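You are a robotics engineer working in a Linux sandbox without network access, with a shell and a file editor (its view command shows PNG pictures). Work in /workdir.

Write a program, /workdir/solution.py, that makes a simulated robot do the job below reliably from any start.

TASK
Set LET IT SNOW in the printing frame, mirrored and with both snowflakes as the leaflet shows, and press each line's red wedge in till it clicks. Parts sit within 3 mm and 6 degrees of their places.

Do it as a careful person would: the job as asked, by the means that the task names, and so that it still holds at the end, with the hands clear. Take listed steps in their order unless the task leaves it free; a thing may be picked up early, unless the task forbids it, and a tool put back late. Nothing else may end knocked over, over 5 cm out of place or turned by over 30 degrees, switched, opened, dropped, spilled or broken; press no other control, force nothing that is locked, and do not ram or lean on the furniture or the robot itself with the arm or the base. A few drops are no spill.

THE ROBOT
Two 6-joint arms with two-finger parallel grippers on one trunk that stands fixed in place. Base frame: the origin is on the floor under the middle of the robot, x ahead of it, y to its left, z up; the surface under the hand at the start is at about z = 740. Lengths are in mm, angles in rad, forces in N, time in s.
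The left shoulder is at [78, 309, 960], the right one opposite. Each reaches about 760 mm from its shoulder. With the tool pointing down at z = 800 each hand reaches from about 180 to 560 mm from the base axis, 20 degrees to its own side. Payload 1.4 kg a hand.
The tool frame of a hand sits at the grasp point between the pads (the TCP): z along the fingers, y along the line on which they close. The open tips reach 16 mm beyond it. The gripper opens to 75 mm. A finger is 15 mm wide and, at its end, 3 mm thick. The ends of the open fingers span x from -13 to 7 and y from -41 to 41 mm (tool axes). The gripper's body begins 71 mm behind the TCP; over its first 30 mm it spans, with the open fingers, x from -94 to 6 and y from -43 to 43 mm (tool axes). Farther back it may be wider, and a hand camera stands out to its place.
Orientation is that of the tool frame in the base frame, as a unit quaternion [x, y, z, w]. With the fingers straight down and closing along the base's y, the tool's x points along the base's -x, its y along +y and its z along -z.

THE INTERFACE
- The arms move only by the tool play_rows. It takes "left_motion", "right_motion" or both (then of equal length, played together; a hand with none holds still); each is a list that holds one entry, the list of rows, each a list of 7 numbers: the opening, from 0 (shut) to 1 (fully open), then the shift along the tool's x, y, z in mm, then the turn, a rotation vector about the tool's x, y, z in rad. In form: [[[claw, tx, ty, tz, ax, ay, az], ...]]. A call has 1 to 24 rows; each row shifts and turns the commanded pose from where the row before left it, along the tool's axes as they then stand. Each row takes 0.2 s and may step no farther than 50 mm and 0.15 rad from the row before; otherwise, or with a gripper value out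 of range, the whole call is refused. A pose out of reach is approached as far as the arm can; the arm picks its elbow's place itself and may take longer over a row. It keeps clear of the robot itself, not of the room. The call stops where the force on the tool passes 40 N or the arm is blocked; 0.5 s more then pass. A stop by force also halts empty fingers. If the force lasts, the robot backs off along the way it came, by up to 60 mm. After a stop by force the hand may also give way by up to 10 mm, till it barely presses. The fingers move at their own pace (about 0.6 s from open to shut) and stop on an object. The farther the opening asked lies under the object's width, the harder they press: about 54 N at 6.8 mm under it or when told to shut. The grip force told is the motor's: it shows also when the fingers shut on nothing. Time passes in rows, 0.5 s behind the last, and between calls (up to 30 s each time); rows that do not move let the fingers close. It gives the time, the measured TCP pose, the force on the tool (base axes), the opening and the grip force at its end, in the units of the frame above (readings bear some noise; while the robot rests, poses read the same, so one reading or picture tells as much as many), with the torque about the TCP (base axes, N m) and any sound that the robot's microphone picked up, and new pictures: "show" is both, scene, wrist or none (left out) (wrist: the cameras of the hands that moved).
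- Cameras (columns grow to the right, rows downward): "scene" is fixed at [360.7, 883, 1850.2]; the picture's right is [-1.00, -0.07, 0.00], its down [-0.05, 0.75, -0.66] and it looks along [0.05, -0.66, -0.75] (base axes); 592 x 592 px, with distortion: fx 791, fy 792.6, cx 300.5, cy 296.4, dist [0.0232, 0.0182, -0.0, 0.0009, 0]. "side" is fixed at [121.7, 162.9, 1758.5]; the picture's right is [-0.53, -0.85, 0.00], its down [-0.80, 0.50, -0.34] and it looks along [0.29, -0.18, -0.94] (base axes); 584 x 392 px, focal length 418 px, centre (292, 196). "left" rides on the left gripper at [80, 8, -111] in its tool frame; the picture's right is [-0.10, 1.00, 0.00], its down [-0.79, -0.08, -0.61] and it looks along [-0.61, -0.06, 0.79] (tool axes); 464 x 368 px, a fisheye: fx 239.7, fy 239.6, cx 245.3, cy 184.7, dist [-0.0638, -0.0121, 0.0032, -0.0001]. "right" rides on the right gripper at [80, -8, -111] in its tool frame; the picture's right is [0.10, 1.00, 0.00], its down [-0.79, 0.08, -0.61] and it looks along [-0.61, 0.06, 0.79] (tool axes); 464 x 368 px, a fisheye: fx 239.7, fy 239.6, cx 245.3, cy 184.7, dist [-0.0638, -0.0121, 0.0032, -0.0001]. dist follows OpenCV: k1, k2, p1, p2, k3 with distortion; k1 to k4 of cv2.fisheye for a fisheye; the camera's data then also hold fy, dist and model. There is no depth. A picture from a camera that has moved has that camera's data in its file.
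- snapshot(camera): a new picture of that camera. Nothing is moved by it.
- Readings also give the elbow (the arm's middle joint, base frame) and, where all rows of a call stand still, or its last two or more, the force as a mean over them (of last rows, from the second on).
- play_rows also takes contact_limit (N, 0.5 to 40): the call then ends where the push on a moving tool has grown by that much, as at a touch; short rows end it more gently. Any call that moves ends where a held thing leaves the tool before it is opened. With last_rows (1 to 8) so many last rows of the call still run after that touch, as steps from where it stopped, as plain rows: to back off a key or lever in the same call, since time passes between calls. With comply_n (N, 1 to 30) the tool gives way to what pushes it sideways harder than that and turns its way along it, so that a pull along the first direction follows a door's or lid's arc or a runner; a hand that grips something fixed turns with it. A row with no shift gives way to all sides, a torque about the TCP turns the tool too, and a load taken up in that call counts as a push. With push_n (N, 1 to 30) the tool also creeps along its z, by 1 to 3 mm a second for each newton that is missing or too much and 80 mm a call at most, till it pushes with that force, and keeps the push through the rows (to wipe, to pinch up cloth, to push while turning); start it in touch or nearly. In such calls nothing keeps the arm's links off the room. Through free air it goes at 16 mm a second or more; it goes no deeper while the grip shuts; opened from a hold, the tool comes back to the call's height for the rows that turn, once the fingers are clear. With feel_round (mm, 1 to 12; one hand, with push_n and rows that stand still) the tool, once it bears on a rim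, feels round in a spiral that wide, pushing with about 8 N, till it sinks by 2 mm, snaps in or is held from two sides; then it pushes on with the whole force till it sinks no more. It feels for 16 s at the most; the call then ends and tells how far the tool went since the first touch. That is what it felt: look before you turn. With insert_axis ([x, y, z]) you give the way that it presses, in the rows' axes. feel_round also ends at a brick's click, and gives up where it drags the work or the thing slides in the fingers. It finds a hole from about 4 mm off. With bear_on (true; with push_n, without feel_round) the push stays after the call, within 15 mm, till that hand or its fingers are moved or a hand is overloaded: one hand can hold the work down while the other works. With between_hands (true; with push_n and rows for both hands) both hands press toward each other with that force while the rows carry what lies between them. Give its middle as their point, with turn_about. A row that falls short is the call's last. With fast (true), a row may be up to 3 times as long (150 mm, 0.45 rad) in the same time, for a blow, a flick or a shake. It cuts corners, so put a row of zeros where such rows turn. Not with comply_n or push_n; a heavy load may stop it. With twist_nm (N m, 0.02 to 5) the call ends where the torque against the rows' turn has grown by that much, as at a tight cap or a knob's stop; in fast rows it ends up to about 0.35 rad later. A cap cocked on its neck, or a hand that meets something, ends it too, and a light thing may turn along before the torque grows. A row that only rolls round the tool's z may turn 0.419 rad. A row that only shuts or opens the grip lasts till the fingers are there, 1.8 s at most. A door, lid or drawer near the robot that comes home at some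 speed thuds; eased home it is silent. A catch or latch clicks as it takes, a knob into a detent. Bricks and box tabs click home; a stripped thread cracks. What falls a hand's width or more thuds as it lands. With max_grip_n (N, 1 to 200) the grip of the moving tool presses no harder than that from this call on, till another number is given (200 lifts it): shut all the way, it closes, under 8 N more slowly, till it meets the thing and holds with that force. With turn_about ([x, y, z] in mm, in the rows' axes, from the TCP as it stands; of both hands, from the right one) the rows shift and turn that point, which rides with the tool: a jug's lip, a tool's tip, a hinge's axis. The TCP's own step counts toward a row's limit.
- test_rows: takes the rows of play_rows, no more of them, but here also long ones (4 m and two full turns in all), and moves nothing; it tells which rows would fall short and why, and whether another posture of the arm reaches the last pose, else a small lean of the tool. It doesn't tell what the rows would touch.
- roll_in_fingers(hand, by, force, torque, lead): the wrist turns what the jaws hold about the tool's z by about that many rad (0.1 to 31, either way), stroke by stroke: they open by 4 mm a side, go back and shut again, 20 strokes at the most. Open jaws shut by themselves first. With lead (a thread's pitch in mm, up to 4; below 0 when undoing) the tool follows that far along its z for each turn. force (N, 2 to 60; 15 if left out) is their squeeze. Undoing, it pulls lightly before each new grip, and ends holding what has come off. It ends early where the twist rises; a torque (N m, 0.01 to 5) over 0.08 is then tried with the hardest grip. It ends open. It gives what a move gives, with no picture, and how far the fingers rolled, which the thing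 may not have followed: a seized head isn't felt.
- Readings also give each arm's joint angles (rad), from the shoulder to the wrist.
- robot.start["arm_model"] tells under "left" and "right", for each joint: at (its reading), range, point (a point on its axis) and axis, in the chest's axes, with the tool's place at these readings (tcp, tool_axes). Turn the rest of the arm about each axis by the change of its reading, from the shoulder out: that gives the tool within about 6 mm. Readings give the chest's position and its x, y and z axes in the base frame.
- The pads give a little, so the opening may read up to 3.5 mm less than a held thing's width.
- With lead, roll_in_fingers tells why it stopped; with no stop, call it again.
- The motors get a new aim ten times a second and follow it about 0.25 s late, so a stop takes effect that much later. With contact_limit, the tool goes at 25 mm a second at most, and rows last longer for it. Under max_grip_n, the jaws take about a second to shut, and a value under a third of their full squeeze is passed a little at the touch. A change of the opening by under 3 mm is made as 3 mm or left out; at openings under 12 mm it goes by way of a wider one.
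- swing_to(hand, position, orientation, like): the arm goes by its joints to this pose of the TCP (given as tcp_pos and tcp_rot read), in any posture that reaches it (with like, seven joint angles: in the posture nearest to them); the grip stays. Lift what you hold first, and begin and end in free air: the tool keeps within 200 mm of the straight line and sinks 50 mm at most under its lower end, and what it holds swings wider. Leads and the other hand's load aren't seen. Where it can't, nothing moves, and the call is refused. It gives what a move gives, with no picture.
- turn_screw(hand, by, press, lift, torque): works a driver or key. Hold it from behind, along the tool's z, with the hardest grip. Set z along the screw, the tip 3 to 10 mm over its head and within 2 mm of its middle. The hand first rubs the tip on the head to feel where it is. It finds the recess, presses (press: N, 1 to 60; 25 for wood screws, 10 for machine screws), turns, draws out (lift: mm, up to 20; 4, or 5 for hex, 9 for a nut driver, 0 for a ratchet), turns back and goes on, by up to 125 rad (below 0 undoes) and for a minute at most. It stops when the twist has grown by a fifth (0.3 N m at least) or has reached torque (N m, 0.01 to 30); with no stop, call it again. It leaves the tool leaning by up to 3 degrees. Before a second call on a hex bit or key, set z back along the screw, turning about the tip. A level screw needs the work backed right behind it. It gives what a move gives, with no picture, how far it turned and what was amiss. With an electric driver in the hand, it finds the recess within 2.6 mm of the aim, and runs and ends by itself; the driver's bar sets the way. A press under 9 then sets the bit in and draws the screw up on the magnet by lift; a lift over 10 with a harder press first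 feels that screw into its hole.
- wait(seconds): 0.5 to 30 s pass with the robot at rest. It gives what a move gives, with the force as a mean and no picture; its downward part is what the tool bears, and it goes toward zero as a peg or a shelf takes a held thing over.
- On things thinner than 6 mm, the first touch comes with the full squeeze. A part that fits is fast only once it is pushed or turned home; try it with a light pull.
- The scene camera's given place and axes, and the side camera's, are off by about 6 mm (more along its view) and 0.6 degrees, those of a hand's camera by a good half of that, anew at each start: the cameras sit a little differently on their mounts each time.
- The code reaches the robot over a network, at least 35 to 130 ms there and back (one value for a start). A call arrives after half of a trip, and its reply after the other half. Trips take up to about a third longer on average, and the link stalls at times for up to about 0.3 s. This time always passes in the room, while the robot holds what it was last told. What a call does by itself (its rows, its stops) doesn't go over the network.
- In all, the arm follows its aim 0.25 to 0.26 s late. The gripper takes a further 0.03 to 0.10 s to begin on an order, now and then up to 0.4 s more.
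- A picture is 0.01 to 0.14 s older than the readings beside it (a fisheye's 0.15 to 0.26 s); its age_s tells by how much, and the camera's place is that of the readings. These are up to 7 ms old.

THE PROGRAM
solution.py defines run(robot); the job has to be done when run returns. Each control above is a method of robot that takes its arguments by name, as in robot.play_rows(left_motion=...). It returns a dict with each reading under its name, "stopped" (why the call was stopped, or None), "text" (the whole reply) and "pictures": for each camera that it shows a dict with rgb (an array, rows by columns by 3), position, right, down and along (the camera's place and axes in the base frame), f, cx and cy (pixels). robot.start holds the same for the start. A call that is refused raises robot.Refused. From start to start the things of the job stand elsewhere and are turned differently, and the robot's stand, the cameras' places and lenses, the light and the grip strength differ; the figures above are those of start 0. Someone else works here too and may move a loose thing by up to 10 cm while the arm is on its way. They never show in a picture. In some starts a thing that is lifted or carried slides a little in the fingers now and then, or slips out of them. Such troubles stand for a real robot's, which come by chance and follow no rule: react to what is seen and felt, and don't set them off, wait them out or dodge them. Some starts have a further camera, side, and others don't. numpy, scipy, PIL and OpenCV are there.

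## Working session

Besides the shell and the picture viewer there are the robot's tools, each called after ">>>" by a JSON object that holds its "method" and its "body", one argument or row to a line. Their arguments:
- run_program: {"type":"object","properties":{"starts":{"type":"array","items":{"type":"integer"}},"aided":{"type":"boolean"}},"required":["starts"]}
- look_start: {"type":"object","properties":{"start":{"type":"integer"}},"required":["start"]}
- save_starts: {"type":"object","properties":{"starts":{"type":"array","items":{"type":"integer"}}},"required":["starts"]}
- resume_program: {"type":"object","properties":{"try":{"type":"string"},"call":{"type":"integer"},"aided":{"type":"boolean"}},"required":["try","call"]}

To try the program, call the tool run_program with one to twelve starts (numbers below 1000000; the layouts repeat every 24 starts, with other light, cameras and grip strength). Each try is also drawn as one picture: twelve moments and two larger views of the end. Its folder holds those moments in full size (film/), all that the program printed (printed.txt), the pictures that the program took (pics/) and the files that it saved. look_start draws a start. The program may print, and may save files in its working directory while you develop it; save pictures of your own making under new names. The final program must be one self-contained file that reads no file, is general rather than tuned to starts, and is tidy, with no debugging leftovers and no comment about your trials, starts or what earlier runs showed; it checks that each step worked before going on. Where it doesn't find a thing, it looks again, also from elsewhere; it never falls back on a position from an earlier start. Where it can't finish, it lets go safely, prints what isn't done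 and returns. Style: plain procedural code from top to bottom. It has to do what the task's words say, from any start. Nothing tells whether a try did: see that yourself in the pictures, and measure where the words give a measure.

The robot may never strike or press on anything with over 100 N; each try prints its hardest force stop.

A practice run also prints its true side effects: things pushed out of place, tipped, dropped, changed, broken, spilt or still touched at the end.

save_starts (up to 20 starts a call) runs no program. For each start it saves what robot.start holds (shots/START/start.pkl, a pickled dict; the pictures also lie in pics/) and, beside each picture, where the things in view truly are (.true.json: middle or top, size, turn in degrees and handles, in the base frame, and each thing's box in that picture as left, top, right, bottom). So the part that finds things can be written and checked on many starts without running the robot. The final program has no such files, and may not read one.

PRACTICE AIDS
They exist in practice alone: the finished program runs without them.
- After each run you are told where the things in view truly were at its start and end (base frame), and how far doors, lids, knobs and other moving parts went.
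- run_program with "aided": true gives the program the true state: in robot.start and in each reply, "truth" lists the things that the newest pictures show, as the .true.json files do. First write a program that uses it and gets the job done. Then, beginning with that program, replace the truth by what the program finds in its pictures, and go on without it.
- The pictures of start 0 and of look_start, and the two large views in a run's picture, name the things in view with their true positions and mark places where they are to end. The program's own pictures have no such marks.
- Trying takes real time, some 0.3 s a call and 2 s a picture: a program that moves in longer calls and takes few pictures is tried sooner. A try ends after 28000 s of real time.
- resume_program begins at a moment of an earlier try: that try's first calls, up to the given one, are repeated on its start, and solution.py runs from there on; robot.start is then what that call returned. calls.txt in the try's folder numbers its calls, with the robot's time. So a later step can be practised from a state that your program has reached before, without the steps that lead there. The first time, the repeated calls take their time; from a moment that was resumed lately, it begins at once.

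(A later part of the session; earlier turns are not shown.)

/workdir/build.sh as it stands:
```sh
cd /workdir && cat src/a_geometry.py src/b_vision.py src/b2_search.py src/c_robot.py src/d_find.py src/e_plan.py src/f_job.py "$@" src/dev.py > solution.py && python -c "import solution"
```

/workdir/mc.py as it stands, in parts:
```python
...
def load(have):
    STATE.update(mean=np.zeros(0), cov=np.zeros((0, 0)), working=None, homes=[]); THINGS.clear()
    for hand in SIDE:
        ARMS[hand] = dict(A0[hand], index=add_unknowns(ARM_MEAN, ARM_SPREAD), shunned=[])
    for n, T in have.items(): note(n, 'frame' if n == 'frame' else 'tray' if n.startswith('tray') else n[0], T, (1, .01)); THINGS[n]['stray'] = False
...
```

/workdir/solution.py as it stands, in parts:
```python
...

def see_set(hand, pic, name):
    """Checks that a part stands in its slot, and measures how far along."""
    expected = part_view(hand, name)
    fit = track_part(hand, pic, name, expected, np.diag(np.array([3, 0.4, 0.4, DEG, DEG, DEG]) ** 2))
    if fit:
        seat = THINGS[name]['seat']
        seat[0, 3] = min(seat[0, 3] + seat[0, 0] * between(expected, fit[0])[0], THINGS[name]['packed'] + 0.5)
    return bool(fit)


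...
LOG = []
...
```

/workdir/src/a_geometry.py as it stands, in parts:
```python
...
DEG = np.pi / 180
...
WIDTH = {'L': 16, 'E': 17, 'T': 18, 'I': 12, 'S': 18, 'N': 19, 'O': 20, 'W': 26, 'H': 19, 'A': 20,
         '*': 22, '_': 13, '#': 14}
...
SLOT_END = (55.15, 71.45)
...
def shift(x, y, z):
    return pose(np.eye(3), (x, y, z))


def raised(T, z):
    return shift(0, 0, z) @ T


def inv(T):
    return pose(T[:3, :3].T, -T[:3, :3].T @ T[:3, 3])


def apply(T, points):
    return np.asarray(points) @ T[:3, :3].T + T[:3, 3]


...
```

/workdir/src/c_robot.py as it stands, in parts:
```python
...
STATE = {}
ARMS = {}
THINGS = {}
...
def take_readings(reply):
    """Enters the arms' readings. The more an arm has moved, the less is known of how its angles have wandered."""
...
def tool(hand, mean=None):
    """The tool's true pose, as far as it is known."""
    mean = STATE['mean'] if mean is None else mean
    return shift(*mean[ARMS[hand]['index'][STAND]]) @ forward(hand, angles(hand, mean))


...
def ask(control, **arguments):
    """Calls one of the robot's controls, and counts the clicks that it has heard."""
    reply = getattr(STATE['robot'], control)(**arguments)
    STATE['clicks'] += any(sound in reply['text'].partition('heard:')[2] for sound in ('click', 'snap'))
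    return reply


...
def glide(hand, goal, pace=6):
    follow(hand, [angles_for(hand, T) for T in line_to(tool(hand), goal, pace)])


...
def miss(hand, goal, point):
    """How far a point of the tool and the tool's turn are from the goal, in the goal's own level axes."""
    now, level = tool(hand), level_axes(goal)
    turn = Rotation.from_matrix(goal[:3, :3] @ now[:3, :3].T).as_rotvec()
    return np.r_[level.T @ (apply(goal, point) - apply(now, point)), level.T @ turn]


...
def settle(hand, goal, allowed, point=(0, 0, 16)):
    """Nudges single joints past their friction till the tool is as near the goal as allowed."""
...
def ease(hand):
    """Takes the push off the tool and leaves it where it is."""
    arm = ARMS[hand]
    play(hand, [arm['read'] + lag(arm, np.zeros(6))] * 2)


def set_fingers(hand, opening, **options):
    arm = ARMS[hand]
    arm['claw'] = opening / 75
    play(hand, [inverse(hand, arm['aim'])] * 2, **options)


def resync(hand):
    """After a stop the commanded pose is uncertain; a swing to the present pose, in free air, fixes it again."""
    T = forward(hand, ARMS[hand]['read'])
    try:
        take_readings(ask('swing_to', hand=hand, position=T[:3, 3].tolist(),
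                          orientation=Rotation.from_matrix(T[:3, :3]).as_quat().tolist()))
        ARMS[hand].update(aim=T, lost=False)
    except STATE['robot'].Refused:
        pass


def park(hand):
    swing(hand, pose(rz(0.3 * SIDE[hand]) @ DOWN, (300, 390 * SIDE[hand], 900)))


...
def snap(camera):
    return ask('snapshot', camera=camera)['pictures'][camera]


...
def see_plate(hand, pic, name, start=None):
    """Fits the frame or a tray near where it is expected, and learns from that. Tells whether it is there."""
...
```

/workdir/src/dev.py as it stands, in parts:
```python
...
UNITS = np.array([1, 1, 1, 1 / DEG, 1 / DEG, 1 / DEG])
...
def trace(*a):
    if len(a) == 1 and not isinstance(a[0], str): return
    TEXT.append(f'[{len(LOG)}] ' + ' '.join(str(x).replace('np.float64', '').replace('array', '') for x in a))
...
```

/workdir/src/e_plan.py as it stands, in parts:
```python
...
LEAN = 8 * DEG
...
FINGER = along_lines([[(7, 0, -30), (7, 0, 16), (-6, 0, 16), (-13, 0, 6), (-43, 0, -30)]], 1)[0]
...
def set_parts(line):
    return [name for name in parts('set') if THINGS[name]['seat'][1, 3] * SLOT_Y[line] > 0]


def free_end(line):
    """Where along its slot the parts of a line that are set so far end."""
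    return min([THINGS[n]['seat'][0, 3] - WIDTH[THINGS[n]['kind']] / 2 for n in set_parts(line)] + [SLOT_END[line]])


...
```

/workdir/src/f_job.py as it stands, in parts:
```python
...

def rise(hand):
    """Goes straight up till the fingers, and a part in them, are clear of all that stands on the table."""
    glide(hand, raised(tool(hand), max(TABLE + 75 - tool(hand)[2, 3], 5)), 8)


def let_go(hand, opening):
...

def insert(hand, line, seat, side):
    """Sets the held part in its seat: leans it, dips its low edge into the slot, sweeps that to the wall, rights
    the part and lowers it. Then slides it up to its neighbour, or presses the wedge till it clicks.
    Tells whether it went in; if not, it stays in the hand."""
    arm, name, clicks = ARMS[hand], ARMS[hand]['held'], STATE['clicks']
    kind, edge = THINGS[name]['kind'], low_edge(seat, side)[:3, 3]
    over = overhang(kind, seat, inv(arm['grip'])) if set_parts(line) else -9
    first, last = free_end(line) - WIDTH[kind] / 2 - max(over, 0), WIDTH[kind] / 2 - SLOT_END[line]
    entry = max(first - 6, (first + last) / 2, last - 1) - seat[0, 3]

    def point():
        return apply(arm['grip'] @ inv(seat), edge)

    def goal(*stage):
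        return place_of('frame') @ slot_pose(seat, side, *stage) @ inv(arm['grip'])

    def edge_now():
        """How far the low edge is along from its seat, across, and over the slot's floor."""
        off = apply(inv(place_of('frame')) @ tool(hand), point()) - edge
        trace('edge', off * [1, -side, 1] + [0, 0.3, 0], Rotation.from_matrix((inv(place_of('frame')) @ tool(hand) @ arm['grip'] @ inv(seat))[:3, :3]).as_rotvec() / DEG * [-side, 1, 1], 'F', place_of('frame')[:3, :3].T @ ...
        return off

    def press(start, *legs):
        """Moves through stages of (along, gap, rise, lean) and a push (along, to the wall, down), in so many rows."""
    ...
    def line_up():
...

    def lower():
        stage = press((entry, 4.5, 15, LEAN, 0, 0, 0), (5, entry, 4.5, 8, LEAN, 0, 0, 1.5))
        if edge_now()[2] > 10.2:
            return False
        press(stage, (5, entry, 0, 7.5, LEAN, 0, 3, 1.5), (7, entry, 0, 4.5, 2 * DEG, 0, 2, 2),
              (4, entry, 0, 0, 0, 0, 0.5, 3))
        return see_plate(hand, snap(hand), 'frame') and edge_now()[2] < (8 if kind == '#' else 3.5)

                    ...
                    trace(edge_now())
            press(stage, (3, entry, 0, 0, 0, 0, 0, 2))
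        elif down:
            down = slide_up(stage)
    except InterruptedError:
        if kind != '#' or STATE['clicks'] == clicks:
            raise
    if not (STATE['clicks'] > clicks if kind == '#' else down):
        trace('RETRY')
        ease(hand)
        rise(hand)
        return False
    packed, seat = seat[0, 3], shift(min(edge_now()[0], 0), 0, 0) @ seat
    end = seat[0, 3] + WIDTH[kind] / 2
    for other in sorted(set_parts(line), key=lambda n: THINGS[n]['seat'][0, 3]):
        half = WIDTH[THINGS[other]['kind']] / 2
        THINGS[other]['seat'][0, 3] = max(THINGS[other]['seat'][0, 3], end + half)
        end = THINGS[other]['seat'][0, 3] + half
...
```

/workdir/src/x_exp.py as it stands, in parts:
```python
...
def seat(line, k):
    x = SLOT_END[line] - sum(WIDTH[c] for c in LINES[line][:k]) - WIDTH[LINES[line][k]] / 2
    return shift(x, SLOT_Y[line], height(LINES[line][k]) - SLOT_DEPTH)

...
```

```bash
cd /workdir && awk -F'[][]' '$2>=480' runs/021_start76/trace.txt | grep -v '^HAVE' | grep -v 'plate frame\|find frame' | cut -c1-200 | sed -n '1,60p;125,175p'; sed -n 1,75p src/a_geometry.py
```

```text
[480] insert * over -2.0 entry -6.8 tilt 0 [-0.11  0.7   1.48  0.87 -0.11  0.69]
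[480] held *17 0.04 0.1
[484] held *17 0.04 -0.1
[484] edge [-6.41  4.58 15.19] [ 8.11 -0.03  0.08] F [ 1.6  -3.06 -0.5 ]
[485] edge [-7.63  3.76  8.09] [7.73 0.33 0.14] F [ 0.23 -0.75  3.4 ]
[487] edge [-8.08  0.24  0.18] [ 0.18  0.38 -0.12] F [ 0.81 -0.4   3.  ]
[488] edge [ 3.6  -0.01  0.99] [-0.2  -0.71 -0.14] F [ 4.28 -2.77  0.1 ]
[492] part *17 (0.8, 0.07, (10.3), ([-0.03,  0.1 ,  1.18, -0.46, -1.1 ,  0.1 ]))
[492] ===== pick # #2 right 1.9
[495] ident [508.2  -13.8  745.02] [('#', 0.01, 0.83, 30, (1.0)), ('#', 0.01, 0.83, 30, (1.0))]
[495] part #2 (0.83, 0.01, (0.8), ([ 1.44,  0.47,  0.19,  0.83,  0.54, -0.25]))
[497] part #2 (0.78, 0.01, (1.5), ([ 1.24, -0.15, -0.43,  0.43,  2.01, -0.1 ]))
[497] pick off [  3.6   -1.6  -19.72  -0.35  -0.27   0.04]
[506] part #2 (0.82, 0.01, (2.7), ([-0.33,  1.79,  1.56,  0.73,  0.76, -0.02]))
[506] part #2 (0.82, 0.01, (3.5), ([-0.03,  1.76,  1.36,  0.62,  0.65, -0.37]))
[506] pick off [ 4.42  1.42  4.    0.81  0.26 -0.11]
[507] part #2 (0.81, 0.01, (0.6), ([-0.72,  0.07,  0.57,  0.7 ,  0.9 , -0.03]))
[507] pick off [ 4.31  1.47  4.12  0.82  0.28 -0.12]
[508] part #2 (0.82, 0.01, (0.5), ([-0.84,  0.  ,  0.65,  0.69,  0.79, -0.04]))
[508] pick off [ 4.19  1.48  4.22  0.83  0.29 -0.13]
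[509] part #2 (0.81, 0.01, (0.4), ([-0.7 ,  0.  ,  0.51,  0.61,  0.72, -0.08]))
[509] pick off [ 4.1   1.48  4.29  0.84  0.3  -0.15]
[510] width 23.1 [4.15 0.   4.26 0.   0.3  0.  ]
[511] --- deliver 0.6 1
[515] insert # over -5.0 entry -1.0 tilt 19 [-0.24  0.46  1.9   0.46  0.15  0.82]
[515] held unseen #2
[522] held #2 0.1 -0.8
[522] edge [-0.44  3.43 15.23] [ 7.41 -0.31  0.05] F [-0.8  -0.32  1.  ]
[523] edge [-1.73  1.5   8.69] [7.07 0.29 0.17] F [-0.25 -0.2   3.5 ]
[525] edge [-1.84 -0.06  2.61] [-0.3   0.35 -0.09] F [0.19 0.11 3.5 ]
[526] edge [-3.14  0.64  1.63] [-0.21  0.56 -0.16] F [ 0.95 -0.74 10.2 ]
[527] edge [-3.37  0.19  0.91] [-0.13  0.78 -0.05] F [ 1.43 -1.28 14.8 ]
[528] edge [-3.71 -0.41 -0.03] [-0.18  0.95 -0.01] F [ 0.01 -1.08 19.6 ]
[529] edge [-6.47 -2.52 -1.71] [-0.44  1.41 -0.06] F [-0.96 -0.57 23.9 ]
[530] RETRY
[535] part *4 (0.18, 0.18, (7.5), ([ 4.21,  0.83, -0.22,  0.54, -0.12, -0.77]))
[535] part *4 None
[535] part N7 (0.76, 0.05, (2.9), ([ 0.38,  0.26,  0.28, -1.01,  0.31, -0.92]))
[535] part W8 (0.81, 0.03, (1.8), ([ 0.3 , -0.14,  0.27, -1.04, -0.24, -0.19]))
[535] part O12 (0.74, 0.03, (1.2), ([-0.16,  0.14,  0.26, -0.34, -0.67,  0.2 ]))
[535] part S14 None
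[535] part S14 None
[535] part *17 (0.73, 0.1, (4.4), ([-0.01,  0.26,  0.65, -0.07,  1.11, -0.24]))
[535] --- deliver 0.7 -1
[538] insert # over -5.0 entry -1.0 tilt 19 [-0.32  0.62  1.62  0.79  0.34  0.85]
[538] held #2 0.08 -0.1
[543] held #2 0.09 0.2
[543] edge [-1.44  5.93 13.64] [8.42 0.46 0.12] F [ 1.25  1.76 -0.9 ]
[544] edge [-1.18  4.89  7.93] [8.17 0.45 0.13] F [ 0.61 -0.2   2.9 ]
[546] edge [-1.68  0.    2.25] [ 0.41  0.41 -0.14] F [1.21 0.9  5.7 ]
[547] edge [-2.19  0.74  1.22] [ 0.45  0.66 -0.17] F [-0.63  0.42 11.8 ]
[548] edge [-3.28  0.76  0.38] [ 0.49  0.82 -0.24] F [ 0.25  0.16 16.1 ]
[549] edge [-4.48  1.62 -0.27] [ 0.64  1.09 -0.27] F [-0.95  1.29 18.2 ]
[550] edge [-7.9   3.28 -2.37] [ 0.92  1.59 -0.43] F [-1.94 -1.61 23.5 ]
[551] RETRY
[556] part *4 None
[556] part *4 None
[556] part N7 (0.75, 0.04, (1.3), ([ 0.13,  0.26,  0.3 , -0.21,  0.13, -0.48]))
[556] part W8 (0.81, 0.03, (1.1), ([ 0.16, -0.27,  0.23, -0.51,  0.05, -0.19]))
[556] part O12 (0.75, 0.03, (2.0), ([ 0.01,  0.2 ,  0.23, -0.98,  0.33, -0.59]))
[619] insert # over -5.0 entry -0.8 tilt 19 [-0.31  0.62  1.62  0.78  0.34  0.84]
[619] held #2 0.07 -0.1
[623] held unseen #2
[623] edge [ 0.02  5.14 16.39] [7.8  0.13 0.05] F [-0.02  0.58 -0.4 ]
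[624] edge [-1.94  7.17  8.76] [8.21 0.57 0.09] F [-0.13  0.75  2.3 ]
[626] edge [-1.57 -0.05  2.1 ] [ 0.21  0.48 -0.17] F [-1.08  0.02  5.9 ]
[627] edge [-2.65  0.17  1.3 ] [ 0.32  0.67 -0.26] F [ 0.71  0.93 10.2 ]
[628] edge [-2.63  1.34  0.57] [ 0.31  0.82 -0.13] F [-1.5  -0.26 15.9 ]
[629] edge [-5.41  1.93 -0.89] [ 0.56  1.18 -0.32] F [-2.12 -0.77 20.3 ]
[630] edge [-7.31  3.89 -2.43] [ 0.86  1.56 -0.31] F [-1.04 -0.79 24.5 ]
[631] RETRY
[636] part *4 None
[636] part *4 None
[636] part N7 (0.76, 0.04, (1.6), ([-0.03,  0.24,  0.3 , -0.61,  0.5 , -0.28]))
[636] part W8 (0.81, 0.02, (1.7), ([-0.08, -0.2 ,  0.38, -0.62, -0.47,  0.09]))
[636] part O12 (0.76, 0.03, (1.2), ([-0.1 ,  0.12,  0.18, -0.4 , -0.84,  0.15]))
[636] part S14 None
[636] part S14 None
[636] part *17 (0.74, 0.1, (4.1), ([-0.11,  0.16,  0.75,  0.06,  0.63, -0.22]))
[636] --- deliver 3.9 0
[639] held #2 0.03 -0.1
[639] ident [ 460.65 -289.07  741.45] [('L', 0.06, 0.56, 89, (0.76)), ('N', 0.07, 0.56, 87, (0.55)), ('L', 0.09, 0.62, 70, (0.85)), ('E', 0.16, 0.52, -106, (0.69)), ('S', 0.2, 0.52, 59, (0.97)), ('E',
[639] ident [ 413.58 -323.73  739.3 ] [('N', 0.05, 0.67, 129, (1.0)), ('E', 0.05, 0.66, 129, (1.0)), ('I', 0.06, 0.67, 127, (1.0)), ('E', 0.07, 0.65, 128, (1.0)), ('E', 0.06, 0.63, 41, (1.0)), ('E', 0
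[641] put [1.1 0.5 1.9] [-7.4  -0.28 -1.03  0.2   1.07  0.12]
[645] part #2 (0.82, 0.01, (0.8), ([ 0.29, -0.16, -2.27,  0.  ,  1.04, -0.05]))
[645] hardship frame 0.0
[645] hardship tray 1 0.0
[645] hardship tray 2 0.0
[645] ===== pick # #2 right 0.8
[648] ident [ 404.05 -248.76  739.99] [('#', 0.01, 0.82, 0, (1.0)), ('#', 0.01, 0.82, 0, (1.0))]
[648] part #2 (0.82, 0.01, (0.3), ([ 0.57,  0.56, -0.58, -0.26, -0.12,  0.28]))
[650] part #2 (0.81, 0.01, (2.3), ([-0.26, -1.1 ,  0.57,  0.06,  1.28,  0.06]))
[650] pick off [  2.9   -2.28 -19.46  -0.09  -0.24  -0.21]
[652] part #2 (0.77, 0.02, (2.4), ([-0.62,  0.94,  0.36,  0.25,  1.65,  0.24]))
[652] pick off [ 0.93  1.05 -0.25  0.05 -0.18 -0.38]
[653] width 22.8 [ 0.91  0.   -0.24  0.   -0.18  0.  ]
[654] --- deliver 0.2 1
[657] insert # over -1.8 entry -0.9 tilt 10 [-0.17  0.55  1.73  0.64  0.01  0.76]
[657] held #2 0.08 -0.1
[661] held #2 0.07 0.3
[661] edge [-0.63  4.61 13.93] [7.83 0.21 0.09] F [-0.19 -0.47  0.1 ]
[662] edge [-0.56  4.25  8.77] [7.82 0.09 0.1 ] F [-0.75 -0.23  1.3 ]
[664] edge [-1.79  0.17  1.94] [ 0.35  0.36 -0.05] F [ 1.65 -0.95  4.  ]
[665] edge [-2.36  0.43  1.23] [0.35 0.5  0.05] F [ 3.35 -1.81  8.5 ]
[666] REPLY None ['heard: snap']
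[666] edge [-2.84 -0.37 -0.33] [0.21 0.61 0.05] F [ 1.44 -1.64 13.  ]
[667] edge [-2.35  0.16  1.12] [0.25 0.49 0.03] F [ 3.08 -2.23 -1.7 ]
[670] ===== back tray 1 [156.49 -77.33   0.  ]
[688] slide cost tray 1 2.7
[691] find tray 1 [(0.85)] ((1.9), ([ 0.31,  0.04,  1.16,  0.49, -2.06, -0.1 ]))
[691] plate tray 1 ((0.85), (1.9), ([ 0.28,  0.02,  1.21,  0.57, -2.06, -0.04]))
"""Sets LET IT SNOW in the printing frame and locks each line with its wedge.

Lengths are in mm and angles in rad; poses are 4 x 4 matrices. The hand cameras find the frame, the trays and the
parts by matching their shapes. A Kalman filter learns from those sightings how far each arm is from its readings.
"""
import cv2
import numpy as np
from scipy.ndimage import gaussian_filter1d
from scipy.spatial.transform import Rotation

DEG = np.pi / 180

# ---------------------------------------------------------------- the job and its things

# Each line from its first place to its last: '*' is a snowflake, '_' the space and '#' the wedge.
LINES = ('LET_IT#', '*SNOW*#')
WIDTH = {'L': 16, 'E': 17, 'T': 18, 'I': 12, 'S': 18, 'N': 19, 'O': 20, 'W': 26, 'H': 19, 'A': 20,
         '*': 22, '_': 13, '#': 14}
ONE_WAY_UP = 'LETWA'
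DEPTH = 24
RELIEF = 2.3
# A wedge's foot is so much narrower on each side, and tapers over that height.
TAPER = (2.6, 6)

# The frame's and the trays' origins are in the middle of their tops. Lines run from the frame's +x to its -x.
TABLE = 740
FRAME = (95, 57.5, 17)
SLOT_Y = (24, -24)
SLOT_END = (55.15, 71.45)
SLOT_SIDE = 12.3
SLOT_DEPTH = 11
TRAY = (95, 105, 9)
TRAY_RIM = 4
TRAY_DEPTH = 5


def height(kind):
    """A part's height without its raised sign. Its origin is in the middle of that top face."""
    return 19.5 if kind in '_#' else 20.5


# ---------------------------------------------------------------- poses

def rx(a):
    c, s = np.cos(a), np.sin(a)
    return np.array([[1, 0, 0], [0, c, -s], [0, s, c]])


def ry(a):
    c, s = np.cos(a), np.sin(a)
    return np.array([[c, 0, s], [0, 1, 0], [-s, 0, c]])


def rz(a):
    c, s = np.cos(a), np.sin(a)
    return np.array([[c, -s, 0], [s, c, 0], [0, 0, 1]])


def pose(turn, place=(0, 0, 0)):
    T = np.eye(4)
    T[:3, :3], T[:3, 3] = turn, place
    return T


def shift(x, y, z):
    return pose(np.eye(3), (x, y, z))


def raised(T, z):
    return shift(0, 0, z) @ T


def inv(T):
    return pose(T[:3, :3].T, -T[:3, :3].T @ T[:3, 3])
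```

```bash
cd /workdir && rm -rf src_old4 && cp -r src src_old4 && python - <<'E'
p='src/f_job.py'
s=open(p).read()
s=s.replace('''def insert(hand, line, seat, side):
''','''def grip_higher(hand):
    """Takes a part that stands in its slot higher up, so that the fingertips can't bear on the frame."""
    arm = ARMS[hand]
    lift = -apply(inv(arm['grip']), FINGER)[:, 2].min() - 5.5
    if lift < 1.5:
        return False
    ease(hand)
    goal = raised(tool(hand), lift)
    set_fingers(hand, 36)
    glide(hand, goal, 1)
    settle(hand, goal, np.array([1.5, 2, 0.8, 2 * DEG, 2.5 * DEG, 2.5 * DEG]))
    trace('REGRIP', lift, miss(hand, goal, (0, 0, 16)) * UNITS)
    arm['grip'] = arm['grip'] @ shift(0, 0, miss(hand, goal, (0, 0, 16))[2] - lift)
    set_fingers(hand, 0, max_grip_n=40)
    return True


def insert(hand, line, seat, side):
''')
s=s.replace('''    entry = max(first - 6, (first + last) / 2, last - 1) - seat[0, 3]
''','''    cramped = free_end(line) + SLOT_END[line] < WIDTH[kind] - 2.5
    entry = (first - 4 if cramped else max(first - 6, (first + last) / 2, last - 1)) - seat[0, 3]
''')
a=s.index('    def lower():')
b=s.index("        trace('RETRY')\n")
s=s[:a]+'''    def shove():
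        """Pushes the line up from over the frame's top, as it has slid into this part's way."""
        press((entry, 4.5, 15, LEAN, 0, 0, 0), (2, entry, 4.5, 13, LEAN, 0, 0, 0), (8, 0, 4.5, 13, LEAN, 2.5, 0, 0))
        trace('SHOVED', edge_now())
        for other in set_parts(line):
            THINGS[other]['seat'][0, 3] = THINGS[other]['packed']

    def lower():
        stage = press((entry, 4.5, 15, LEAN, 0, 0, 0), (5, entry, 4.5, 8, LEAN, 0, 0, 1.5))
        if edge_now()[2] > 10.2:
            return False
        press(stage, (5, entry, 0, 7.5, LEAN, 0, 3, 1.5), (7, entry, 0, 4.5, 2 * DEG, 0, 2, 2), (4, *lowered))
        return see_plate(hand, snap(hand), 'frame') and edge_now()[2] < (8 if kind == '#' else 3.5)

    def slide_up():
        end, push = (0, 2.5) if over < -0.5 else (-over - 2, 0)
        press(lowered, (2, entry, 0.3, 0, 0, 0, 0, 1), (5, end, 0.3, 0, 0, push, 0, 1))
        along, _, lift = edge_now()
        if lift > 3.5:
            trace('HIGH', round(lift, 1))
            press((along, 0.3, lift, 0, 0, 0, 0), (4, along - 1, 0.3, 0, 0, 0, 0, 2))
        return edge_now()[2] < 5.5

    def press_home():
        """Presses the wedge ever harder till it clicks. The robot may take that push for a block and stop."""
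        stage = lowered
        with suppress(InterruptedError):
            for push in (9, 14, 19):
                if STATE['clicks'] == clicks:
                    stage = press(stage, (4, entry, 0, 0, 0, 0, 0, push))
                    trace(edge_now())
            press(stage, (3, entry, 0, 0, 0, 0, 0, 2))
        return STATE['clicks'] > clicks

    if not line_up():
        done = False
    elif cramped:
        done = shove()
    elif kind == '#':
        done = lower() and (press_home() or edge_now()[2] < 3.5 and grip_higher(hand) and press_home())
    else:
        done = lower() and slide_up()
    if not done:
'''+s[b:]
s=s.replace('''last - 1)) - seat[0, 3]

''','''last - 1)) - seat[0, 3]
    lowered = (entry, 0, 0, 0, 0, 0.5, 3)

''')
s=s.replace('''        try:
            rise(hand)
        except InterruptedError:
            pass
''','''        with suppress(InterruptedError):
            rise(hand)
''')
open(p,'w').write(s)
p='src/a_geometry.py'
s=open(p).read()
s=s.replace('import cv2\n','from contextlib import suppress\n\nimport cv2\n',1)
open(p,'w').write(s)
p='src/c_robot.py'
s=open(p).read()
old=s[s.index("    try:\n        take_readings(ask('swing_to'"):s.index("def park")]
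new='''    with suppress(STATE['robot'].Refused):
        take_readings(ask('swing_to', hand=hand, position=T[:3, 3].tolist(),
                          orientation=Rotation.from_matrix(T[:3, :3]).as_quat().tolist()))
        ARMS[hand].update(aim=T, lost=False)


'''
s=s.replace(old,new)
open(p,'w').write(s)
E
grep -n "except" src/*.py; cat build.sh final.sh sb.sh; diff src_old4/f_job.py src/f_job.py | head -150; ls -la runs/027_start111/log.pkl; grep -n "random" src/*.py
```

```text
src/dev.py:21:                except robot.Refused: pass
src/dev.py:35:    except Exception:
src/f_job.py:352:        except (InterruptedError, STATE['robot'].Refused):
cd /workdir && cat src/a_geometry.py src/b_vision.py src/b2_search.py src/c_robot.py src/d_find.py src/e_plan.py src/f_job.py "$@" src/dev.py > solution.py && python -c "import solution"
cd /workdir && cat src/{a_geometry,b_vision,b2_search,c_robot,d_find,e_plan,f_job}.py | grep -v '^ *trace(' > final.py && python - <<'P'
import re
s = open('final.py').read()
s = re.sub(r'\n+(# -{20,} )', r'\n\n\n\1', s)
s = s.replace("""        off = apply(inv(place_of('frame')) @ tool(hand), point()) - edge
        return off
""", """        return apply(inv(place_of('frame')) @ tool(hand), point()) - edge
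""")
s = s.replace("DEG = np.pi / 180\n\n\n#", "DEG = np.pi / 180\n\n#")
open('final.py', 'w').write(s)
P
python -c "import final" && ! grep -n "trace\|UNITS" final.py && awk 'length>120 {print NR": "$0}' final.py && wc -l final.py
for d in runs/$1_*; do echo -n "$d picks $(grep -c '===== pick' $d/trace.txt): "
grep -E "RETRY|HIGH|STOP|REPLY|SLID|UNSEEN|Trace|Error|dragged|= slide|= back|None None" $d/trace.txt | sed -e 's/===== //' -e 's/  */ /g' -e "s/REPLY None//" -e "s/\['heard: snap'\]/snap/" -e 's/hand would fall short.*/short/' | cut -c1-90 | head -${2:-24} | tr '\n' ';'; echo; done
87a88,104
> def grip_higher(hand):
>     """Takes a part that stands in its slot higher up, so that the fingertips can't bear on the frame."""
>     arm = ARMS[hand]
>     lift = -apply(inv(arm['grip']), FINGER)[:, 2].min() - 5.5
>     if lift < 1.5:
>         return False
>     ease(hand)
>     goal = raised(tool(hand), lift)
>     set_fingers(hand, 36)
>     glide(hand, goal, 1)
>     settle(hand, goal, np.array([1.5, 2, 0.8, 2 * DEG, 2.5 * DEG, 2.5 * DEG]))
>     trace('REGRIP', lift, miss(hand, goal, (0, 0, 16)) * UNITS)
>     arm['grip'] = arm['grip'] @ shift(0, 0, miss(hand, goal, (0, 0, 16))[2] - lift)
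>     set_fingers(hand, 0, max_grip_n=40)
>     return True
> 
> 
96c113,115
<     entry = max(first - 6, (first + last) / 2, last - 1) - seat[0, 3]
---
>     cramped = free_end(line) + SLOT_END[line] < WIDTH[kind] - 2.5
>     entry = (first - 4 if cramped else max(first - 6, (first + last) / 2, last - 1)) - seat[0, 3]
>     lowered = (entry, 0, 0, 0, 0, 0.5, 3)
143a163,169
>     def shove():
>         """Pushes the line up from over the frame's top, as it has slid into this part's way."""
>         press((entry, 4.5, 15, LEAN, 0, 0, 0), (2, entry, 4.5, 13, LEAN, 0, 0, 0), (8, 0, 4.5, 13, LEAN, 2.5, 0, 0))
>         trace('SHOVED', edge_now())
>         for other in set_parts(line):
>             THINGS[other]['seat'][0, 3] = THINGS[other]['packed']
> 
148,149c174
<         press(stage, (5, entry, 0, 7.5, LEAN, 0, 3, 1.5), (7, entry, 0, 4.5, 2 * DEG, 0, 2, 2),
<               (4, entry, 0, 0, 0, 0, 0.5, 3))
---
>         press(stage, (5, entry, 0, 7.5, LEAN, 0, 3, 1.5), (7, entry, 0, 4.5, 2 * DEG, 0, 2, 2), (4, *lowered))
152c177
<     def slide_up(stage):
---
>     def slide_up():
154c179
<         press(stage, (2, entry, 0.3, 0, 0, 0, 0, 1), (5, end, 0.3, 0, 0, push, 0, 1))
---
>         press(lowered, (2, entry, 0.3, 0, 0, 0, 0, 1), (5, end, 0.3, 0, 0, push, 0, 1))
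161,164c186,190
<     try:
<         down, stage = line_up() and lower(), (entry, 0, 0, 0, 0, 0.5, 3)
<         if down and kind == '#':
<             for push in (9, 14, 19, 25):
---
>     def press_home():
>         """Presses the wedge ever harder till it clicks. The robot may take that push for a block and stop."""
>         stage = lowered
>         with suppress(InterruptedError):
>             for push in (9, 14, 19):
169,174c195,205
<         elif down:
<             down = slide_up(stage)
<     except InterruptedError:
<         if kind != '#' or STATE['clicks'] == clicks:
<             raise
<     if not (STATE['clicks'] > clicks if kind == '#' else down):
---
>         return STATE['clicks'] > clicks
> 
>     if not line_up():
>         done = False
>     elif cramped:
>         done = shove()
>     elif kind == '#':
>         done = lower() and (press_home() or edge_now()[2] < 3.5 and grip_higher(hand) and press_home())
>     else:
>         done = lower() and slide_up()
>     if not done:
306c337
<         try:
---
>         with suppress(InterruptedError):
308,309d338
<         except InterruptedError:
<             pass
-rw-r--r-- 1 agent agent 140816793 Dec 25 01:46 runs/027_start111/log.pkl
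src/b2_search.py:89:    grid = np.random.default_rng(0).uniform([-0.5, -0.5, -1], [0.5, 0.5, 0], (1, 150, 3))
src/b_vision.py:225:        tries = np.random.default_rng(0).standard_normal((3000, 6)) @ np.linalg.cholesky(spread).T
src/x_sys.py:10:    begin(robot); rng = np.random.default_rng(1); DB = np.array([9, 30, 18, 27, 20, 19]) / 1000
src/x_sys.py:18:                q = ARMS[h]['read']; way = np.where(rng.random(6) < .5 + 15 * (home[h] - q), 1, -1) * (rng.random(6) < .8); size = rng.uniform(-.005, .014, 6)
```

```bash
cd /workdir && cat > mkreplay.py <<'E'
import sys, subprocess
log, n, old = sys.argv[1], int(sys.argv[2]), len(sys.argv) > 3
subprocess.run('bash build.sh', shell=True, check=True)
s = open('solution.py').read()
s += f'''
_START, _OLD, _ = pickle.load(open('/workdir/{log}', 'rb'))
class _Replay:
    def __init__(s, robot): s.r = robot; s.start = _START; s.Refused = robot.Refused
    def __getattr__(s, name):
        def f(**kw):
            if len(LOG) < {n}:
                assert _OLD[len(LOG)][0] == name, (len(LOG), name, _OLD[len(LOG)][0])
                return _OLD[len(LOG)][2]
            if s.r is None: raise SystemError('replayed')
            return getattr(s.r, name)(**kw)
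        return f
_run2 = run
def run(robot): _run2(_Replay(robot))
'''
if old:
    o = open(sys.argv[3]).read()
    s += '_new_insert = insert\n' + o[o.index('def insert('):o.index('def see_set')].replace('def insert(', 'def _old_insert(')
    s += f'def insert(*a): return (_old_insert if len(LOG) < {n} else _new_insert)(*a)\n'
open('solution.py', 'w').write(s)
E
python mkreplay.py runs/027_start111/log.pkl 506 && mkdir -p /tmp/rp && cd /tmp/rp && time python - <<'E'
import sys; sys.path.insert(0,'/workdir')
import solution
class R:
    class Refused(Exception): pass
    def __getattr__(s,n): raise SystemError('replayed')
solution.run(R())
E
tail -22 /tmp/rp/trace.txt | cut -c1-160
```

```text
Traceback (most recent call last):
  File "/workdir/solution.py", line 2080, in run
    try: _run(spy)
         ~~~~^^^^^
  File "/workdir/solution.py", line 2037, in run
    if not set_part(line, place):
           ~~~~~~~~^^^^^^^^^^^^^
  File "/workdir/solution.py", line 2007, in set_part
    stuck = carefully(deliver, STATE['working'], line, seat) is False
            ~~~~~~~~~^^^^^^^^^^^^^^^^^^^^^^^^^^^^^^^^^^^^^^^
  File "/workdir/solution.py", line 1955, in carefully
    return step(*arguments)
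  File "/workdir/solution.py", line 1989, in deliver
    if not insert(hand, line, T, side):
           ~~~~~~^^^^^^^^^^^^^^^^^^^^^
  File "/workdir/solution.py", line 1806, in insert
    done = lower() and (press_home() or edge_now()[2] < 3.5 and grip_higher(hand) and press_home())
                        ~~~~~~~~~~^^
  File "/workdir/solution.py", line 1798, in press_home
    press(stage, (3, entry, 0, 0, 0, 0, 0, 2))
    ~~~~~^^^^^^^^^^^^^^^^^^^^^^^^^^^^^^^^^^^^^
  File "/workdir/solution.py", line 1741, in press
    follow(hand, path, False)
    ~~~~~~^^^^^^^^^^^^^^^^^^^
  File "/workdir/solution.py", line 935, in follow
    play(hand, commands + [commands[-1], goal + lag(arm, 0 * way)])
    ~~~~^^^^^^^^^^^^^^^^^^^^^^^^^^^^^^^^^^^^^^^^^^^^^^^^^^^^^^^^^^^
  File "/workdir/solution.py", line 908, in play
    reply = ask('play_rows', **{hand + '_motion': [rows[first:first + 24]]}, **options)
  File "/workdir/solution.py", line 884, in ask
    reply = getattr(STATE['robot'], control)(**arguments)
  File "/workdir/solution.py", line 2070, in f
    t0 = time.time(); r = getattr(s.r, n)(**kw); LOG.append((n, kw, r)); WALL.append((n, time.time() - t0, r.get('clock'), time.process_time()))
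                          ~~~~~~~~~~~~~~~^^^^^^
  File "/workdir/solution.py", line 2105, in f
    return getattr(s.r, name)(**kw)
           ~~~~~~~^^^^^^^^^^^
  File "<stdin>", line 5, in __getattr__
SystemError: replayed

calls 506 cpu 158 {'test_rows': 0, 'snapshot': 0, 'play_rows': 0}
                        ~~~~~~~~~~^^
  File "/workdir/solution.py", line 1798, in press_home
    press(stage, (3, entry, 0, 0, 0, 0, 0, 2))
    ~~~~~^^^^^^^^^^^^^^^^^^^^^^^^^^^^^^^^^^^^^
  File "/workdir/solution.py", line 1741, in press
    follow(hand, path, False)
    ~~~~~~^^^^^^^^^^^^^^^^^^^
  File "/workdir/solution.py", line 935, in follow
    play(hand, commands + [commands[-1], goal + lag(arm, 0 * way)])
    ~~~~^^^^^^^^^^^^^^^^^^^^^^^^^^^^^^^^^^^^^^^^^^^^^^^^^^^^^^^^^^^
  File "/workdir/solution.py", line 908, in play
    reply = ask('play_rows', **{hand + '_motion': [rows[first:first + 24]]}, **options)
  File "/workdir/solution.py", line 884, in ask
    reply = getattr(STATE['robot'], control)(**arguments)
  File "/workdir/solution.py", line 2070, in f
    t0 = time.time(); r = getattr(s.r, n)(**kw); LOG.append((n, kw, r)); WALL.append((n, time.time() - t0, r.get('clock'), time.process_time()))
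                          ~~~~~~~~~~~~~~~^^^^^^
  File "/workdir/solution.py", line 2105, in f
    return getattr(s.r, name)(**kw)
           ~~~~~~~^^^^^^^^^^^
  File "<stdin>", line 5, in __getattr__
SystemError: replayed
real	1m59.444s
user	2m37.284s
sys	0m0.849s
```

>>> {"method": "resume_program", "body": {
  "try": "027_start111",
  "call": 506
}}

```text
start 111: the program ran to its end; ended at 1012 s after 6 calls; force stops 0; side effects: none; picture: runs/028_start111/film.png
truly, at the start (base frame, mm): printing frame middle [490.0, 27.0, 748.0], turned 89.0 degrees; letter l block middle [501.0, -180.0, 756.0], turned -100.0 degrees; letter e block middle [574.0, 289.0, 756.0], turned 65.0 degrees; letter t block middle [423.0, -283.0, 756.0], turned -97.0 degrees; blank space block middle [493.0, 263.0, 754.0], turned -111.0 degrees; letter i block middle [655.0, 315.0, 756.0], turned -20.0 degrees; letter t block middle [431.0, -227.0, 756.0], turned -95.0 degrees; snowflake block middle [552.0, 238.0, 756.0], turned -115.0 degrees; letter s block middle [557.0, -244.0, 756.0], turned 80.0 degrees; letter n block middle [596.0, 341.0, 756.0], turned -116.0 degrees; letter o block middle [438.0, -172.0, 756.0], turned -99.0 degrees; letter w block middle [633.0, 264.0, 756.0], turned -23.0 degrees; snowflake block middle [494.0, -235.0, 756.0], turned -95.0 degrees; locking wedge middle [550.0, -299.0, 754.0], turned -97.0 degrees; locking wedge middle [515.0, 315.0, 754.0], turned -113.0 degrees; shallow type tray middle [494.0, -235.0, 744.0], turned -97.0 degrees
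truly, at the end (base frame, mm): printing frame middle [490.0, 27.0, 748.0], turned 89.0 degrees; letter l block middle [467.0, 74.0, 758.0], turned 89.0 degrees; letter e block middle [467.0, 58.0, 758.0], turned 89.0 degrees; letter t block middle [466.0, 40.0, 758.0], turned 89.0 degrees; blank space block middle [466.0, 25.0, 756.0], turned 89.0 degrees; letter i block middle [466.0, 12.0, 758.0], turned -91.0 degrees; letter t block middle [466.0, -3.0, 758.0], turned 89.0 degrees; snowflake block middle [515.0, 87.0, 758.0], turned 89.0 degrees; letter s block middle [515.0, 67.0, 758.0], turned 89.0 degrees; letter n block middle [515.0, 49.0, 758.0], turned 89.0 degrees; letter o block middle [514.0, 29.0, 758.0], turned -91.0 degrees; letter w block middle [513.0, 6.0, 758.0], turned 89.0 degrees; snowflake block middle [513.0, -18.0, 758.0], turned -91.0 degrees; locking wedge middle [465.0, -21.0, 756.0], turned -91.0 degrees; locking wedge middle [513.0, -38.0, 756.0], turned 89.0 degrees; shallow type tray middle [494.0, -235.0, 744.0], turned -97.0 degrees
calls 512 cpu 154 {'snapshot': 0, 'test_rows': 0, 'play_rows': 62}
```

```bash
cd /workdir && awk -F'[][]' '$2>=500' runs/028_start111/trace.txt | cut -c1-200; python mkreplay.py runs/027_start111/log.pkl 534 src_old4/f_job.py
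```

```text
HAVE tray 1 [573.66 283.85 749.  ] 65
HAVE #2 [518.68 310.97 763.5 ] 65
HAVE E3 [576.44 284.95 764.5 ] 64
HAVE *4 [553.68 234.27 764.5 ] 63
HAVE N6 [599.28 335.75 764.5 ] 63
HAVE W7 [634.14 258.83 764.5 ] -23
HAVE I8 [657.01 309.49 764.5 ] 159
HAVE A9 [611.26 208.39 764.5 ] -111
[500] held #2 0.08 -0.4
[500] plate frame ((0.93), (0.3), ([-0.1 , -0.32,  0.05,  0.01,  0.03,  0.  ]))
[500] edge [-0.08  2.93 15.79] [ 7.56 -0.43  0.03] F [-0.3  -0.01 -0.3 ]
[501] edge [0.11 3.36 8.3 ] [ 7.92 -0.29  0.09] F [0.79 0.42 1.7 ]
[503] plate frame ((0.92), (0.4), ([ 0.31, -0.25, -0.53,  0.09,  0.04,  0.06]))
[503] edge [ 0.36 -0.09  1.97] [ 0.56 -1.09 -0.17] F [-0.88 -4.33  0.  ]
[504] edge [ 1.44 -0.62  0.52] [ 0.21 -0.89 -0.23] F [-0.5  -3.61  9.7 ]
[505] edge [ 1.7  -1.59 -1.69] [ 0.11 -1.09 -0.36] F [-0.03  1.   13.9 ]
[506] edge [ 2.23 -2.78 -2.88] [-0.13 -1.22 -0.38] F [-0.48 -0.61 18.  ]
[507] REPLY None ['heard: snap']
[507] edge [-1.77  0.69  1.26] [ 0.38 -0.14 -0.2 ] F [1.17 1.13 1.5 ]
```

>>> {"method": "resume_program", "body": {
  "try": "027_start111",
  "call": 534
}}

```text
start 111: the program ran to its end; ended at 1125 s after 55 calls; force stops 0; side effects: none; picture: runs/029_start111/film.png
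truly, at the start (base frame, mm): printing frame middle [490.0, 27.0, 748.0], turned 89.0 degrees; letter l block middle [501.0, -180.0, 756.0], turned -100.0 degrees; letter e block middle [574.0, 289.0, 756.0], turned 65.0 degrees; letter t block middle [423.0, -283.0, 756.0], turned -97.0 degrees; blank space block middle [493.0, 263.0, 754.0], turned -111.0 degrees; letter i block middle [655.0, 315.0, 756.0], turned -20.0 degrees; letter t block middle [431.0, -227.0, 756.0], turned -95.0 degrees; snowflake block middle [552.0, 238.0, 756.0], turned -115.0 degrees; letter s block middle [557.0, -244.0, 756.0], turned 80.0 degrees; letter n block middle [596.0, 341.0, 756.0], turned -116.0 degrees; letter o block middle [438.0, -172.0, 756.0], turned -99.0 degrees; letter w block middle [633.0, 264.0, 756.0], turned -23.0 degrees; snowflake block middle [494.0, -235.0, 756.0], turned -95.0 degrees; locking wedge middle [550.0, -299.0, 754.0], turned -97.0 degrees; locking wedge middle [515.0, 315.0, 754.0], turned -113.0 degrees; shallow type tray middle [494.0, -235.0, 744.0], turned -97.0 degrees
truly, at the end (base frame, mm): printing frame middle [490.0, 27.0, 748.0], turned 89.0 degrees; letter l block middle [467.0, 74.0, 758.0], turned 89.0 degrees; letter e block middle [467.0, 58.0, 758.0], turned 89.0 degrees; letter t block middle [466.0, 40.0, 758.0], turned 89.0 degrees; blank space block middle [466.0, 25.0, 756.0], turned 89.0 degrees; letter i block middle [466.0, 12.0, 758.0], turned -91.0 degrees; letter t block middle [466.0, -3.0, 758.0], turned 89.0 degrees; snowflake block middle [515.0, 87.0, 758.0], turned 89.0 degrees; letter s block middle [515.0, 67.0, 758.0], turned 89.0 degrees; letter n block middle [514.0, 49.0, 758.0], turned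 89.0 degrees; letter o block middle [514.0, 29.0, 758.0], turned -91.0 degrees; letter w block middle [513.0, 6.0, 758.0], turned 89.0 degrees; snowflake block middle [513.0, -20.0, 758.0], turned -92.0 degrees; locking wedge middle [465.0, -21.0, 756.0], turned -91.0 degrees; locking wedge middle [513.0, -38.0, 756.0], turned -92.0 degrees; shallow type tray middle [494.0, -236.0, 744.0], turned -97.0 degrees
calls 589 cpu 172 {'play_rows': 100, 'snapshot': 14, 'swing_to': 0, 'test_rows': 32}
```

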